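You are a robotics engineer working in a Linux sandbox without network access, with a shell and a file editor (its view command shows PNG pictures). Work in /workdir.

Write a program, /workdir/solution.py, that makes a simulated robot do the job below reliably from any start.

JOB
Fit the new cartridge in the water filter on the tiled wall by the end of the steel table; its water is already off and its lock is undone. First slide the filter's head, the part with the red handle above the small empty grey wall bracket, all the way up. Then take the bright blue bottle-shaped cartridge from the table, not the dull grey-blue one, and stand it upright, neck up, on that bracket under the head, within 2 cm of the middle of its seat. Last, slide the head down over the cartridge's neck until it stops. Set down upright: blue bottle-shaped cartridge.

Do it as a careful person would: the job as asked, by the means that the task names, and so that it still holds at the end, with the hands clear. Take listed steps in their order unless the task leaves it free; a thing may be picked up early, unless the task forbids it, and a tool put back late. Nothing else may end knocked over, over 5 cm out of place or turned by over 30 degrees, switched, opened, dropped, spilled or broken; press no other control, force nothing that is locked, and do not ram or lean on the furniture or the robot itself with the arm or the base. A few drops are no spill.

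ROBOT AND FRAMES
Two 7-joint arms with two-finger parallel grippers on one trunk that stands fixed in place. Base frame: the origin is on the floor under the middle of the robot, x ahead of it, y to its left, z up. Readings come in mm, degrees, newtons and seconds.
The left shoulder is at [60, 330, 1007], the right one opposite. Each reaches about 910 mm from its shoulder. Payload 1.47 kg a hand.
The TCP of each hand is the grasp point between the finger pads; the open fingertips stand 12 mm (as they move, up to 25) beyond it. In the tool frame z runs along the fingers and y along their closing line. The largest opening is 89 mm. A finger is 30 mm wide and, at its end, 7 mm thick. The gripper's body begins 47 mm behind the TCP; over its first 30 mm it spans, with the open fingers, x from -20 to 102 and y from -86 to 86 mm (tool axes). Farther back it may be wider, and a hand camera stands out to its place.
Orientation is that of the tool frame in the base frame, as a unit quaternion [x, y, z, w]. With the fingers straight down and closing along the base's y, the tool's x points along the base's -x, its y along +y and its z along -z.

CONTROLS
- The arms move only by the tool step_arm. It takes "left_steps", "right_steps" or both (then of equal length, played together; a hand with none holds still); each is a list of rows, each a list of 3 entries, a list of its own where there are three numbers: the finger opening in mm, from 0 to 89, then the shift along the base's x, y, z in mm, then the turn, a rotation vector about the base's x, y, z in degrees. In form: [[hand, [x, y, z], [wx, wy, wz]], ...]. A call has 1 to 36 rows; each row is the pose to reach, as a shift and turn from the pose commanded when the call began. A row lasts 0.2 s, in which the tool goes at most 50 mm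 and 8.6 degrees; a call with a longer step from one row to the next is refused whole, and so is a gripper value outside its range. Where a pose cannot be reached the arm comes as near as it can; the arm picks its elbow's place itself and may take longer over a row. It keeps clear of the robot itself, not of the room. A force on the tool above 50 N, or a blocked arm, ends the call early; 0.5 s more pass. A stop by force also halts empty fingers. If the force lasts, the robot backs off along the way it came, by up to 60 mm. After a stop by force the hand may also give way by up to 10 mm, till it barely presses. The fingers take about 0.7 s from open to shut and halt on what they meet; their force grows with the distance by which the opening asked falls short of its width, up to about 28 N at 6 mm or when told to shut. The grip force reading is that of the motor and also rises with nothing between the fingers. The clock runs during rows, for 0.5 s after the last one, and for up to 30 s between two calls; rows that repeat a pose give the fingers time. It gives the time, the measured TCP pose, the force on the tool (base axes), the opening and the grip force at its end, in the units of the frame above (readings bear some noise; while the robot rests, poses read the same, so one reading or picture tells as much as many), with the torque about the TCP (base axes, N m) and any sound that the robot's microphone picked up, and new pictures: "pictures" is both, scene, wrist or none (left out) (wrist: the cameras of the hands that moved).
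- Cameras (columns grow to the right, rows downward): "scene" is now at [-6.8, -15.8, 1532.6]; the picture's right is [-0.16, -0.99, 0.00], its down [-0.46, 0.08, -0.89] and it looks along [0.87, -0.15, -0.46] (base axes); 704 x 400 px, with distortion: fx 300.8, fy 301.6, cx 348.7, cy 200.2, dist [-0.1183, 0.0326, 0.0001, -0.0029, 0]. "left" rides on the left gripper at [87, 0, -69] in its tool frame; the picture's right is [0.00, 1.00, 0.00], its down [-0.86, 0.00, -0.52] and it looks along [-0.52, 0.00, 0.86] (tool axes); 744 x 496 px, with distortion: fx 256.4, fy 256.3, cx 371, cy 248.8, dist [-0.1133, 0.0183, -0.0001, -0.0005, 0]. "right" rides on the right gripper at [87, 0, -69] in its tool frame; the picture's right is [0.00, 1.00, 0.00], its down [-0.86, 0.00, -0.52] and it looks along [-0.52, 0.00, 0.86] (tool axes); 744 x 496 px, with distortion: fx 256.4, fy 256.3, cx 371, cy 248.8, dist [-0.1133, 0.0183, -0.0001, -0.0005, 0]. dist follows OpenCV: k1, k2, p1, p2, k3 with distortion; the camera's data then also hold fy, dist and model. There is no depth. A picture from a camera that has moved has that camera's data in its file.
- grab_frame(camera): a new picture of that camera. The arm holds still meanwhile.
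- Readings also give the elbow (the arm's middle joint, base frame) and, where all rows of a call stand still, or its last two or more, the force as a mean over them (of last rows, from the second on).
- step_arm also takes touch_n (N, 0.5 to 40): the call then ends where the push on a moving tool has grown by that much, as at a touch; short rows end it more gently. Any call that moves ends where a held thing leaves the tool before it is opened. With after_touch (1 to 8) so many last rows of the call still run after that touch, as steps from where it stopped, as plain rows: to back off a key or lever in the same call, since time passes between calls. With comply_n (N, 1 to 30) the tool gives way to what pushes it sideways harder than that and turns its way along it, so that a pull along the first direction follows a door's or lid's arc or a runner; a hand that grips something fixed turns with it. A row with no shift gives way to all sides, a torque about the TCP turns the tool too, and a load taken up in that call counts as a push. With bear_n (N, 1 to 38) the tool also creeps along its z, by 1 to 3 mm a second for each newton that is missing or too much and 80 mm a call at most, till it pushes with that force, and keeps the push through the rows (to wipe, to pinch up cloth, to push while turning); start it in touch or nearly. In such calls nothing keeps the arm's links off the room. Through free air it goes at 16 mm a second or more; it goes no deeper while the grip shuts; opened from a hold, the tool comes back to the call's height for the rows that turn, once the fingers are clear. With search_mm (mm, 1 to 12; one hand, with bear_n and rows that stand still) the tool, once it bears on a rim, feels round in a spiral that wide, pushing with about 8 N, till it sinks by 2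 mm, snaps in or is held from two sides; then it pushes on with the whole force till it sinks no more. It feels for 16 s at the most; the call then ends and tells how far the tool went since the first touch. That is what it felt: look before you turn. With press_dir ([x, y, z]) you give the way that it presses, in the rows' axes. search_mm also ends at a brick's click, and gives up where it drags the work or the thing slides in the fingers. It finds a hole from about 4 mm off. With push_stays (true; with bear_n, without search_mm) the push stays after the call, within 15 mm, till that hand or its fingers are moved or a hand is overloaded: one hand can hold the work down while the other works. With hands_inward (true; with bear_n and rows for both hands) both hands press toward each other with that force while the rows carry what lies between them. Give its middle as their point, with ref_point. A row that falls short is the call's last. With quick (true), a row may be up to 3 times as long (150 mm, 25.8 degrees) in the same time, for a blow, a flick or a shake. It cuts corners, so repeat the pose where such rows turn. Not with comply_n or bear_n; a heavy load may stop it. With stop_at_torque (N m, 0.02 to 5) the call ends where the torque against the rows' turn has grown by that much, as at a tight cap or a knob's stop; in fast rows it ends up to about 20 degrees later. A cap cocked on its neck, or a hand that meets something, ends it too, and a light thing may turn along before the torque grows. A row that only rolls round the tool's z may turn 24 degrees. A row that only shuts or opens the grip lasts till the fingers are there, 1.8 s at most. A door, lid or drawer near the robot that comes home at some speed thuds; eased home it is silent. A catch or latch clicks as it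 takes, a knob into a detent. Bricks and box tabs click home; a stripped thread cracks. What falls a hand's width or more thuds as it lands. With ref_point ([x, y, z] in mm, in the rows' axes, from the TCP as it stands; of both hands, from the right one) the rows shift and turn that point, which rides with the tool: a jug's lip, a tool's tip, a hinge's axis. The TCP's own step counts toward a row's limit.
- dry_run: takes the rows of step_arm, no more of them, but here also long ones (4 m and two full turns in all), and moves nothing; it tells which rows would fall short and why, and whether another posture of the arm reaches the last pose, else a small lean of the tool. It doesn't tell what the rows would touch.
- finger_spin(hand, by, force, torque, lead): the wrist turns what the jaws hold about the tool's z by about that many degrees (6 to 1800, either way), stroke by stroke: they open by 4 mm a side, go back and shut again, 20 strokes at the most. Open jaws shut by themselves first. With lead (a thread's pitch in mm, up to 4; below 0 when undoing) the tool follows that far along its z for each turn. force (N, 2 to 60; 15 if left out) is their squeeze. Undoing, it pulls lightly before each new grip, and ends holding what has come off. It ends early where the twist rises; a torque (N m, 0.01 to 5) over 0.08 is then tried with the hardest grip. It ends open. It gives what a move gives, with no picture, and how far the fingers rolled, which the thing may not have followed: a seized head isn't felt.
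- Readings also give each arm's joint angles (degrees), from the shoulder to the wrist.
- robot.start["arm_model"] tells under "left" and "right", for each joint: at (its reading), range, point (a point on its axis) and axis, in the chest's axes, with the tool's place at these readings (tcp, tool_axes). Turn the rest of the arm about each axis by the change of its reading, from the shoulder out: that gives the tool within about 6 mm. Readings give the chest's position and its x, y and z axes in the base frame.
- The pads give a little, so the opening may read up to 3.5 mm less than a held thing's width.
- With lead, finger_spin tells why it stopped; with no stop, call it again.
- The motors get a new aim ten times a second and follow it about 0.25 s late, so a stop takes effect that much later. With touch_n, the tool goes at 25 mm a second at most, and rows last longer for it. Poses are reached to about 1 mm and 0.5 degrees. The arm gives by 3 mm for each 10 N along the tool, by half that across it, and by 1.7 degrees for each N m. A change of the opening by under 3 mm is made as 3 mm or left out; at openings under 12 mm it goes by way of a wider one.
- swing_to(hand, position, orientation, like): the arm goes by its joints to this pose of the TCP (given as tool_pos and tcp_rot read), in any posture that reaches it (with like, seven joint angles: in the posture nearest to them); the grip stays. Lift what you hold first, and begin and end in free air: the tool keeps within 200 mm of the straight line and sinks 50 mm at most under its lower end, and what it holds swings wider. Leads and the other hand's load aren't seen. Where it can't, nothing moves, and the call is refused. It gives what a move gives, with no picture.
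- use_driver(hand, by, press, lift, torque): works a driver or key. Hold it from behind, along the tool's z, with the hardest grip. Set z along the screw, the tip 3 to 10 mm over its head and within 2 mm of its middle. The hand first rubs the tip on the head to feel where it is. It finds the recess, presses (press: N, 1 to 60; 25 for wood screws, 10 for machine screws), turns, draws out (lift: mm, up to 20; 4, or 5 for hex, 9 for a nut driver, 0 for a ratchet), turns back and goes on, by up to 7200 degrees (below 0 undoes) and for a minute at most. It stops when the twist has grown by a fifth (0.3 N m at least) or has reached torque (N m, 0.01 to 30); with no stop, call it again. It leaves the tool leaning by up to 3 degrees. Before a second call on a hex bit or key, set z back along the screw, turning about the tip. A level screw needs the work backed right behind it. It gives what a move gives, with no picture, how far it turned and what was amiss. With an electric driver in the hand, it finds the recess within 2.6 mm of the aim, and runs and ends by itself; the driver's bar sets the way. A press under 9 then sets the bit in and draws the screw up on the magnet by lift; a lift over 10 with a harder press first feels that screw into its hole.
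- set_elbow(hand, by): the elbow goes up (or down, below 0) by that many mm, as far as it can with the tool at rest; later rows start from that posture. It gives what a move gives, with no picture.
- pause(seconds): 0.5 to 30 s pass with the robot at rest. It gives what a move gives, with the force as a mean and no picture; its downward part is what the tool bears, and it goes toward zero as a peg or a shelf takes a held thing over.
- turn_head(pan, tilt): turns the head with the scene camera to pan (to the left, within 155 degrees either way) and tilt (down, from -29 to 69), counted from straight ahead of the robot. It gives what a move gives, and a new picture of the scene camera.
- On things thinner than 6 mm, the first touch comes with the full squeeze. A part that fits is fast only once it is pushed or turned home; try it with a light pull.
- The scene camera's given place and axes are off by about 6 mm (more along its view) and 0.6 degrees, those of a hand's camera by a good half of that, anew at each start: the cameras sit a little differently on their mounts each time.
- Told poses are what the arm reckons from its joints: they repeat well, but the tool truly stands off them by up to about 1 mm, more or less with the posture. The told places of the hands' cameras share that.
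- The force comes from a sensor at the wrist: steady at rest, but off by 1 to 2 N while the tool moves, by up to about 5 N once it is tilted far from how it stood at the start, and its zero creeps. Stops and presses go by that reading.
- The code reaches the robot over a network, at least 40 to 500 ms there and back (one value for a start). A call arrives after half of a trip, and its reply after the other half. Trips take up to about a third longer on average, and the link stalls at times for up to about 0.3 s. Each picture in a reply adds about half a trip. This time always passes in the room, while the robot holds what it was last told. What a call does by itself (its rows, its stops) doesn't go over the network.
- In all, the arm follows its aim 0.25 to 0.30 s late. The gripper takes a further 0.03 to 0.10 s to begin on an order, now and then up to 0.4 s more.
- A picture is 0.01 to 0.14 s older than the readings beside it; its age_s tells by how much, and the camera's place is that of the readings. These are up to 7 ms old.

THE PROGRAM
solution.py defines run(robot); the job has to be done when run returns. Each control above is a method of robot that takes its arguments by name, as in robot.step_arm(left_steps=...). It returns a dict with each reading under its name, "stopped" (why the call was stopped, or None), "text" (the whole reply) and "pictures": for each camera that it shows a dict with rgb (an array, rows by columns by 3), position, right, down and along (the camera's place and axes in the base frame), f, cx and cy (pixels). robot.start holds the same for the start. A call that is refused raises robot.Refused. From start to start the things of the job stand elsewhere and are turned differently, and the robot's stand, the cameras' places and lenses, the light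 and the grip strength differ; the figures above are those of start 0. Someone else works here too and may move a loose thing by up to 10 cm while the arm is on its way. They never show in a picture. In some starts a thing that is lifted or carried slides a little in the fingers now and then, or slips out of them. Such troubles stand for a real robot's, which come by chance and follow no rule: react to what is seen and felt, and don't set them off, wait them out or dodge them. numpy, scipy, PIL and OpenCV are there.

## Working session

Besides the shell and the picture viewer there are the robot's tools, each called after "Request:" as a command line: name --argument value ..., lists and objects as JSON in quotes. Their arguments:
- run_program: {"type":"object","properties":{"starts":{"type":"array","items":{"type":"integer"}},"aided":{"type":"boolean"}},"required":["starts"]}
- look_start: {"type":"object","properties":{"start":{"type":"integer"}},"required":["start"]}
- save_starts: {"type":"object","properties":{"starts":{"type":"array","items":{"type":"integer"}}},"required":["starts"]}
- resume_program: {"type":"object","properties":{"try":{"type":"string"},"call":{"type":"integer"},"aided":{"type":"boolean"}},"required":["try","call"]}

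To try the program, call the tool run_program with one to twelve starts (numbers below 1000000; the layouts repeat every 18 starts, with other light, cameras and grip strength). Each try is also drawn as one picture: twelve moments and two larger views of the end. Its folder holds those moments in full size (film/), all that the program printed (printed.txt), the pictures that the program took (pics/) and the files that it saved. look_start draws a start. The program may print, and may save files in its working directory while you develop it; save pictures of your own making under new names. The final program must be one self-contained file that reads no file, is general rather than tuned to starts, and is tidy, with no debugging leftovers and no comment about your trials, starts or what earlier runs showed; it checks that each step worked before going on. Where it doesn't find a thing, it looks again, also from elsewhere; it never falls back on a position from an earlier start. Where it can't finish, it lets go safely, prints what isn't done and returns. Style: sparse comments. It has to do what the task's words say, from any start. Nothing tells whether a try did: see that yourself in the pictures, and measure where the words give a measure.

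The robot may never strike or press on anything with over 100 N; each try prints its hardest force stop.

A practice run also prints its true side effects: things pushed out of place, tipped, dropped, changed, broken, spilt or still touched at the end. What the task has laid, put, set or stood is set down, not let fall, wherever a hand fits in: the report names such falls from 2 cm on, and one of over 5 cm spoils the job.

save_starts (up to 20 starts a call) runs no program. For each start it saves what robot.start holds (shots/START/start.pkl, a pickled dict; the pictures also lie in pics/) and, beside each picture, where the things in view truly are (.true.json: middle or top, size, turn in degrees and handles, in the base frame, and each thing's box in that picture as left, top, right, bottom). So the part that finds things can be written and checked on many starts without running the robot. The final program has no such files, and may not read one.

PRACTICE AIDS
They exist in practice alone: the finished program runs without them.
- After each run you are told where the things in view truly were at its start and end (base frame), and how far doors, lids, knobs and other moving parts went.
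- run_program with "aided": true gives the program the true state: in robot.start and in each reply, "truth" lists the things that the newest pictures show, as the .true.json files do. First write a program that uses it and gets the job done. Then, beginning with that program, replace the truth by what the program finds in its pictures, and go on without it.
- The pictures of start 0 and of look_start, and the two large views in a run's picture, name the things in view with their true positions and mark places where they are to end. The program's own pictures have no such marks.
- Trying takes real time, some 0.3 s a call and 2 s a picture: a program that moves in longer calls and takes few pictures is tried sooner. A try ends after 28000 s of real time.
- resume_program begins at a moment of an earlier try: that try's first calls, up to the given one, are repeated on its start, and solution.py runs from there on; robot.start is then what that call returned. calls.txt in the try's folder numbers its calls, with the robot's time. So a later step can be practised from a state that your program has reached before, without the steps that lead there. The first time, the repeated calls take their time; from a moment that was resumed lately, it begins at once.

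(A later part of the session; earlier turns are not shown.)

View /workdir/pics/scenes0.png

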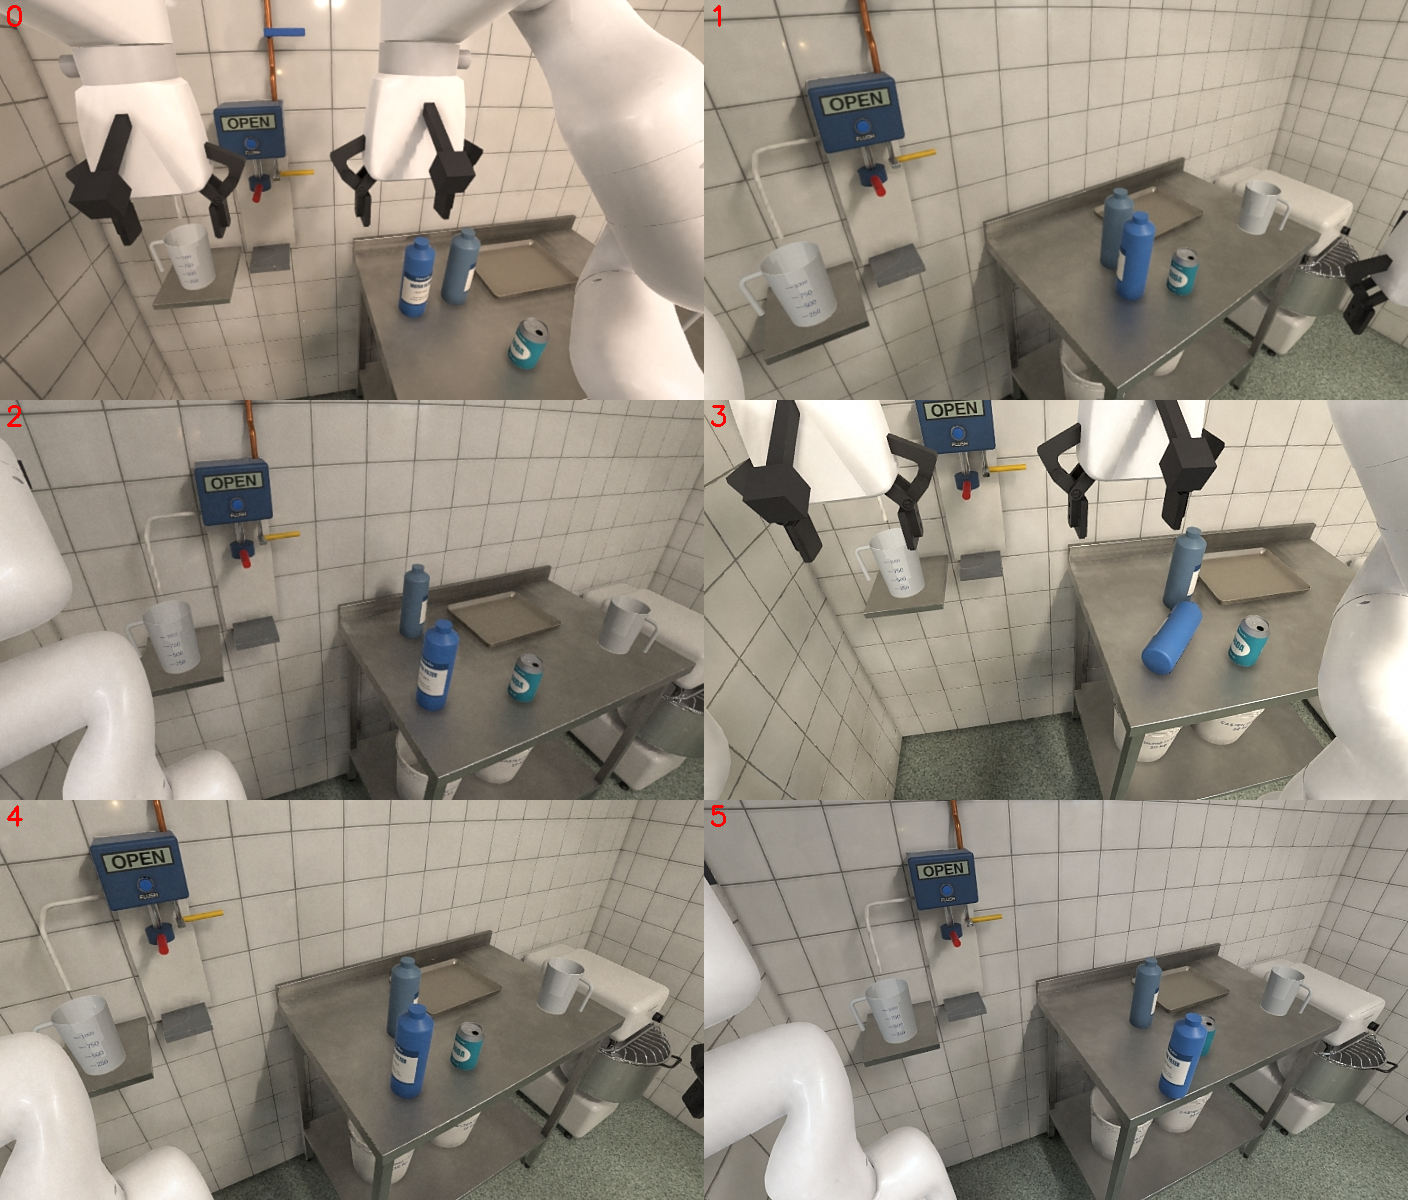

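View /workdir/pics/scenes1.png

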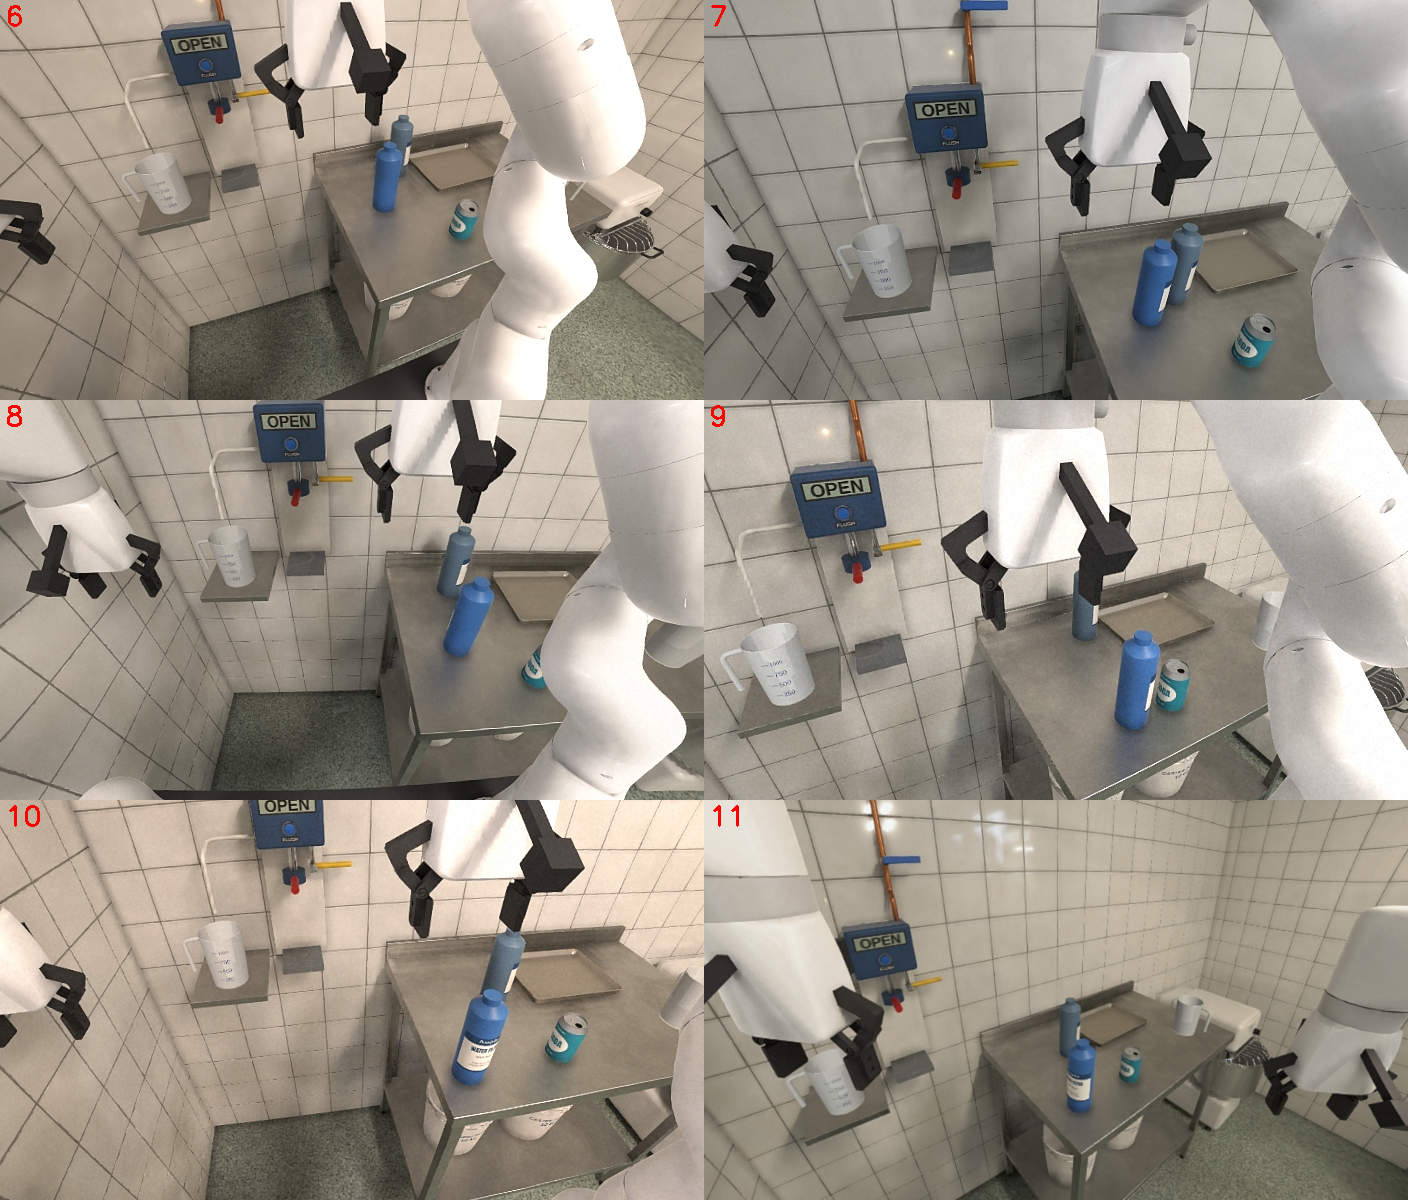

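View /workdir/pics/scenes2.png

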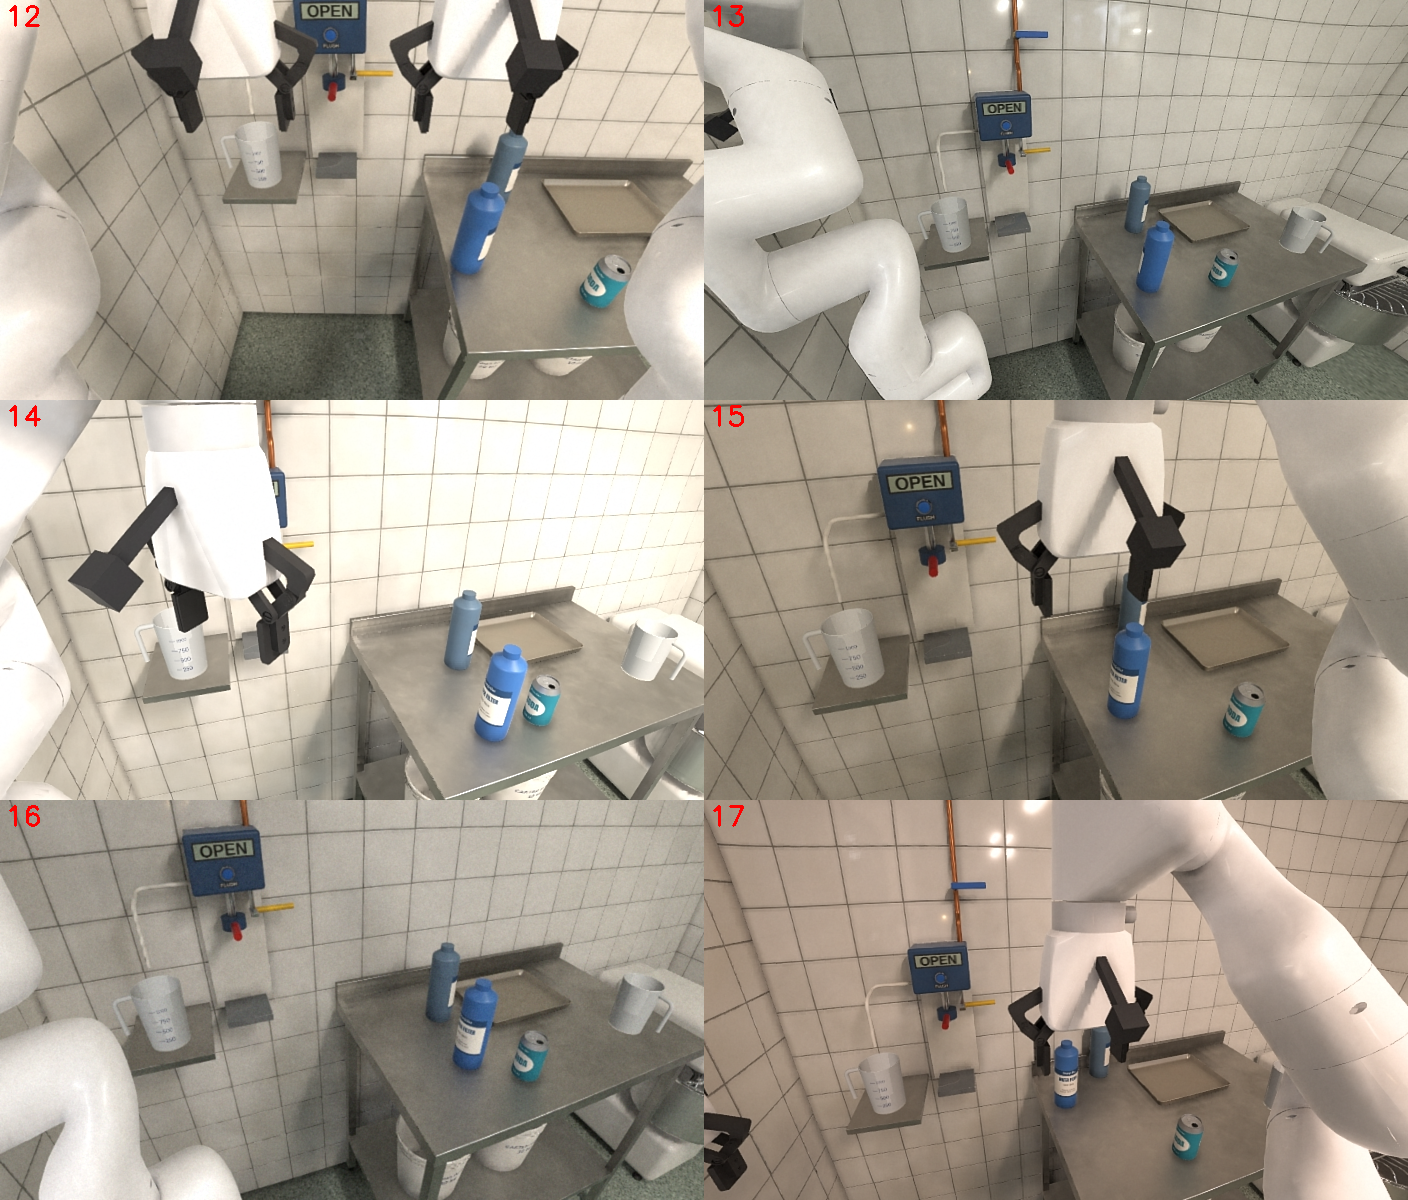

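```bash
cd /workdir; mkdir -p dev; cat > dev/common.py <<'E'
import pickle,json,numpy as np,cv2
from scipy.spatial.transform import Rotation as Rot
def load(i): return pickle.load(open(f'/workdir/shots/{i}/start.pkl','rb'))
def truth(i):
    th={}
    for c in ['scene','left','right']:
        for t in json.load(open(f'/workdir/shots/{i}/pics/000_{c}.true.json'))['things']: th[t['name']]=t
    return th
def K(p): return np.array([[p['f'],0,p['cx']],[0,p['fy'],p['cy']],[0,0,1.]])
def CR(p): return np.array([p['right'],p['down'],p['along']],float)
def rays(p,uv):
    n=cv2.undistortPointsIter(np.array(uv,float).reshape(-1,1,2),K(p),np.array(p['dist'],float),None,None,(3,50,1e-9)).reshape(-1,2)
    d=np.c_[n,np.ones(len(n))]@CR(p); return d/np.linalg.norm(d,axis=1)[:,None]
def proj(p,X):
    c=(np.array(X,float).reshape(-1,3)-p['position'])@CR(p).T
    return cv2.projectPoints(c,np.zeros(3),np.zeros(3),K(p),np.array(p['dist'],float))[0].reshape(-1,2)
def frame(i):
    t=truth(i)['water filter seat']; a=np.radians(t['yaw']+90)
    R=np.array([[np.cos(a),-np.sin(a),0],[np.sin(a),np.cos(a),0],[0,0,1]]); o=np.array(t['top']); o[2]=0
    return o,R
def loadpic(f):
    p={k:(np.array(v) if isinstance(v,list) else v) for k,v in json.load(open(f[:-4]+'.json')).items()}
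    p['rgb']=cv2.imread(f)[:,:,::-1].copy(); return p
E
cat > dev/k0.py <<'E'
from common import *
np.set_printoptions(precision=1,suppress=True,linewidth=150)
for h in ['left','right']:
  for st in (0,1):
    m=load(st)['arm_model'][h]
    P=np.array(m['point']);A=np.array(m['axis']);at=np.array(m['at'])
    R=np.eye(3);t=np.zeros(3);out=[]
    for j in range(7):
        out.append((R@P[j]+t,R@A[j]))
        r=Rot.from_rotvec(A[j]/np.linalg.norm(A[j])*np.radians(-at[j])).as_matrix()
        t=t+R@(P[j]-r@P[j]);R=R@r
    print(h,[(o[0].round(1).tolist(),o[1].round(2).tolist()) for o in out],R@m['tcp']+t,(np.array(m['tool_axes'])@R.T).round(2).tolist())
for i in range(18):
    if i==14: continue
    o,R=frame(i); th=truth(i)
    print(i,'robot',(-o)@R,'cart',(np.array(th['new filter cartridge']['centre'])-o)@R)
# floor corner, table corners
for i,c,pts in [(0,'left',{0:[(449,217),(466,84)],880:[(221,119),(0,130)]}),(0,'right',{0:[(493,218),(519,90)],880:[(348,114),(356,340),(0,133)]}),(12,'scene',{0:[(243,312),(222,399)],880:[(465,350),(424,172)]}),(13,'scene',{880:[(444,338),(657,262),(371,222)]})]:
    p=load(i)['pictures'][c];o,R=frame(i)
    for z,uv in pts.items():
        d=rays(p,uv);X=p['position']+d*((z-p['position'][2])/d[:,2])[:,None]
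        print(i,c,z,((X-o)@R).round().tolist())
E
cd dev; python3 k0.py
```

```text
left [([60.0, 330.0, 0.0], [0.0, 0.0, -1.0]), ([60.0, 330.0, 0.0], [-0.0, 1.0, 0.0]), ([60.1, 330.0, 293.0], [-0.0, -0.0, -1.0]), ([112.6, 330.0, 293.0], [-0.0, 1.0, 0.0]), ([35.1, 330.0, 635.4], [-0.0, -0.0, -1.0]), ([35.1, 330.0, 635.4], [-0.0, 1.0, -0.0]), ([-40.9, 330.0, 732.5], [-0.0, -0.0, -1.0])] [-40.9 330.1 882.2] [[-1.0, -0.0, 0.0], [0.0, -1.0, 0.0], [0.0, 0.0, 1.0]]
left [([60.0, 330.0, 0.0], [0.0, 0.0, -1.0]), ([60.0, 330.0, 0.0], [0.0, 1.0, 0.0]), ([60.0, 330.0, 293.0], [-0.0, 0.0, -1.0]), ([112.5, 330.0, 293.0], [0.0, 1.0, -0.0]), ([35.0, 329.9, 635.5], [-0.0, 0.0, -1.0]), ([35.0, 329.9, 635.5], [0.0, 1.0, 0.0]), ([-41.0, 330.0, 732.5], [-0.0, 0.0, -1.0])] [-41.1 330.  882.3] [[-1.0, 0.0, 0.0], [-0.0, -1.0, -0.0], [0.0, -0.0, 1.0]]
right [([60.0, -330.0, 0.0], [0.0, 0.0, 1.0]), ([60.0, -330.0, 0.0], [-0.0, 1.0, 0.0]), ([60.0, -330.0, 293.0], [0.0, -0.0, 1.0]), ([112.5, -330.0, 293.0], [-0.0, 1.0, -0.0]), ([35.0, -330.0, 635.5], [0.0, 0.0, 1.0]), ([35.0, -330.0, 635.5], [0.0, 1.0, 0.0]), ([-41.0, -330.0, 732.6], [0.0, 0.0, 1.0])] [ -41.1 -330.   882.4] [[-1.0, 0.0, 0.0], [-0.0, -1.0, 0.0], [0.0, 0.0, 1.0]]
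right [([60.0, -330.0, 0.0], [0.0, 0.0, 1.0]), ([60.0, -330.0, 0.0], [0.0, 1.0, 0.0]), ([60.0, -330.0, 293.1], [-0.0, 0.0, 1.0]), ([112.5, -330.0, 293.0], [0.0, 1.0, -0.0]), ([35.0, -329.9, 635.5], [0.0, 0.0, 1.0]), ([35.0, -329.9, 635.5], [0.0, 1.0, -0.0]), ([-41.0, -330.0, 732.5], [0.0, 0.0, 1.0])] [ -41.  -330.1  882.3] [[-1.0, -0.0, 0.0], [0.0, -1.0, 0.0], [0.0, 0.0, 1.0]]
0 robot [-782. -100.    0.] cart [-220. -392.  995.]
1 robot [-832.3   50.2    0. ] cart [-362.  -487.9  995. ]
2 robot [-882.5   -0.     0. ] cart [-360.6 -373.4  995. ]
3 robot [-882.  -50.    0.] cart [-351. -455.  917.]
4 robot [-881.8  -50.2    0. ] cart [-425.  -423.6  995. ]
5 robot [-932.    49.5    0. ] cart [-516.9 -433.5  995. ]
6 robot [-832.  -50.    0.] cart [-237. -435.  995.]
7 robot [-732.  -50.    0.] cart [-260. -429.  995.]
8 robot [-782. -100.    0.] cart [-317. -425.  995.]
9 robot [-882.    0.    0.] cart [-425. -489.  995.]
10 robot [-882.    0.    0.] cart [-444. -349.  995.]
11 robot [-881.8   50.2    0. ] cart [-417.9 -384.   995. ]
12 robot [-832.  -50.    0.] cart [-327. -323.  995.]
13 robot [-881.8   50.2    0. ] cart [-368.4 -367.   995. ]
15 robot [-832.    0.    0.] cart [-291. -379.  995.]
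16 robot [-932.   -0.    0.] cart [-336.6 -495.   995. ]
17 robot [-882.  -50.    0.] cart [-125. -351.  995.]
0 left 0 [[61.0, 503.0, 0.0], [-658.0, 495.0, 0.0]]
0 left 880 [[-551.0, -277.0, 880.0], [-559.0, -810.0, 880.0]]
0 right 0 [[64.0, 532.0, 0.0], [-649.0, 521.0, 0.0]]
0 right 880 [[-553.0, -274.0, 880.0], [101.0, -280.0, 880.0], [-556.0, -1071.0, 880.0]]
12 scene 0 [[83.0, 505.0, 0.0], [-344.0, 495.0, 0.0]]
12 scene 880 [[-537.0, -274.0, 880.0], [73.0, -286.0, 880.0]]
13 scene 880 [[-529.0, -259.0, 880.0], [-529.0, -1208.0, 880.0], [36.0, -258.0, 880.0]]
```

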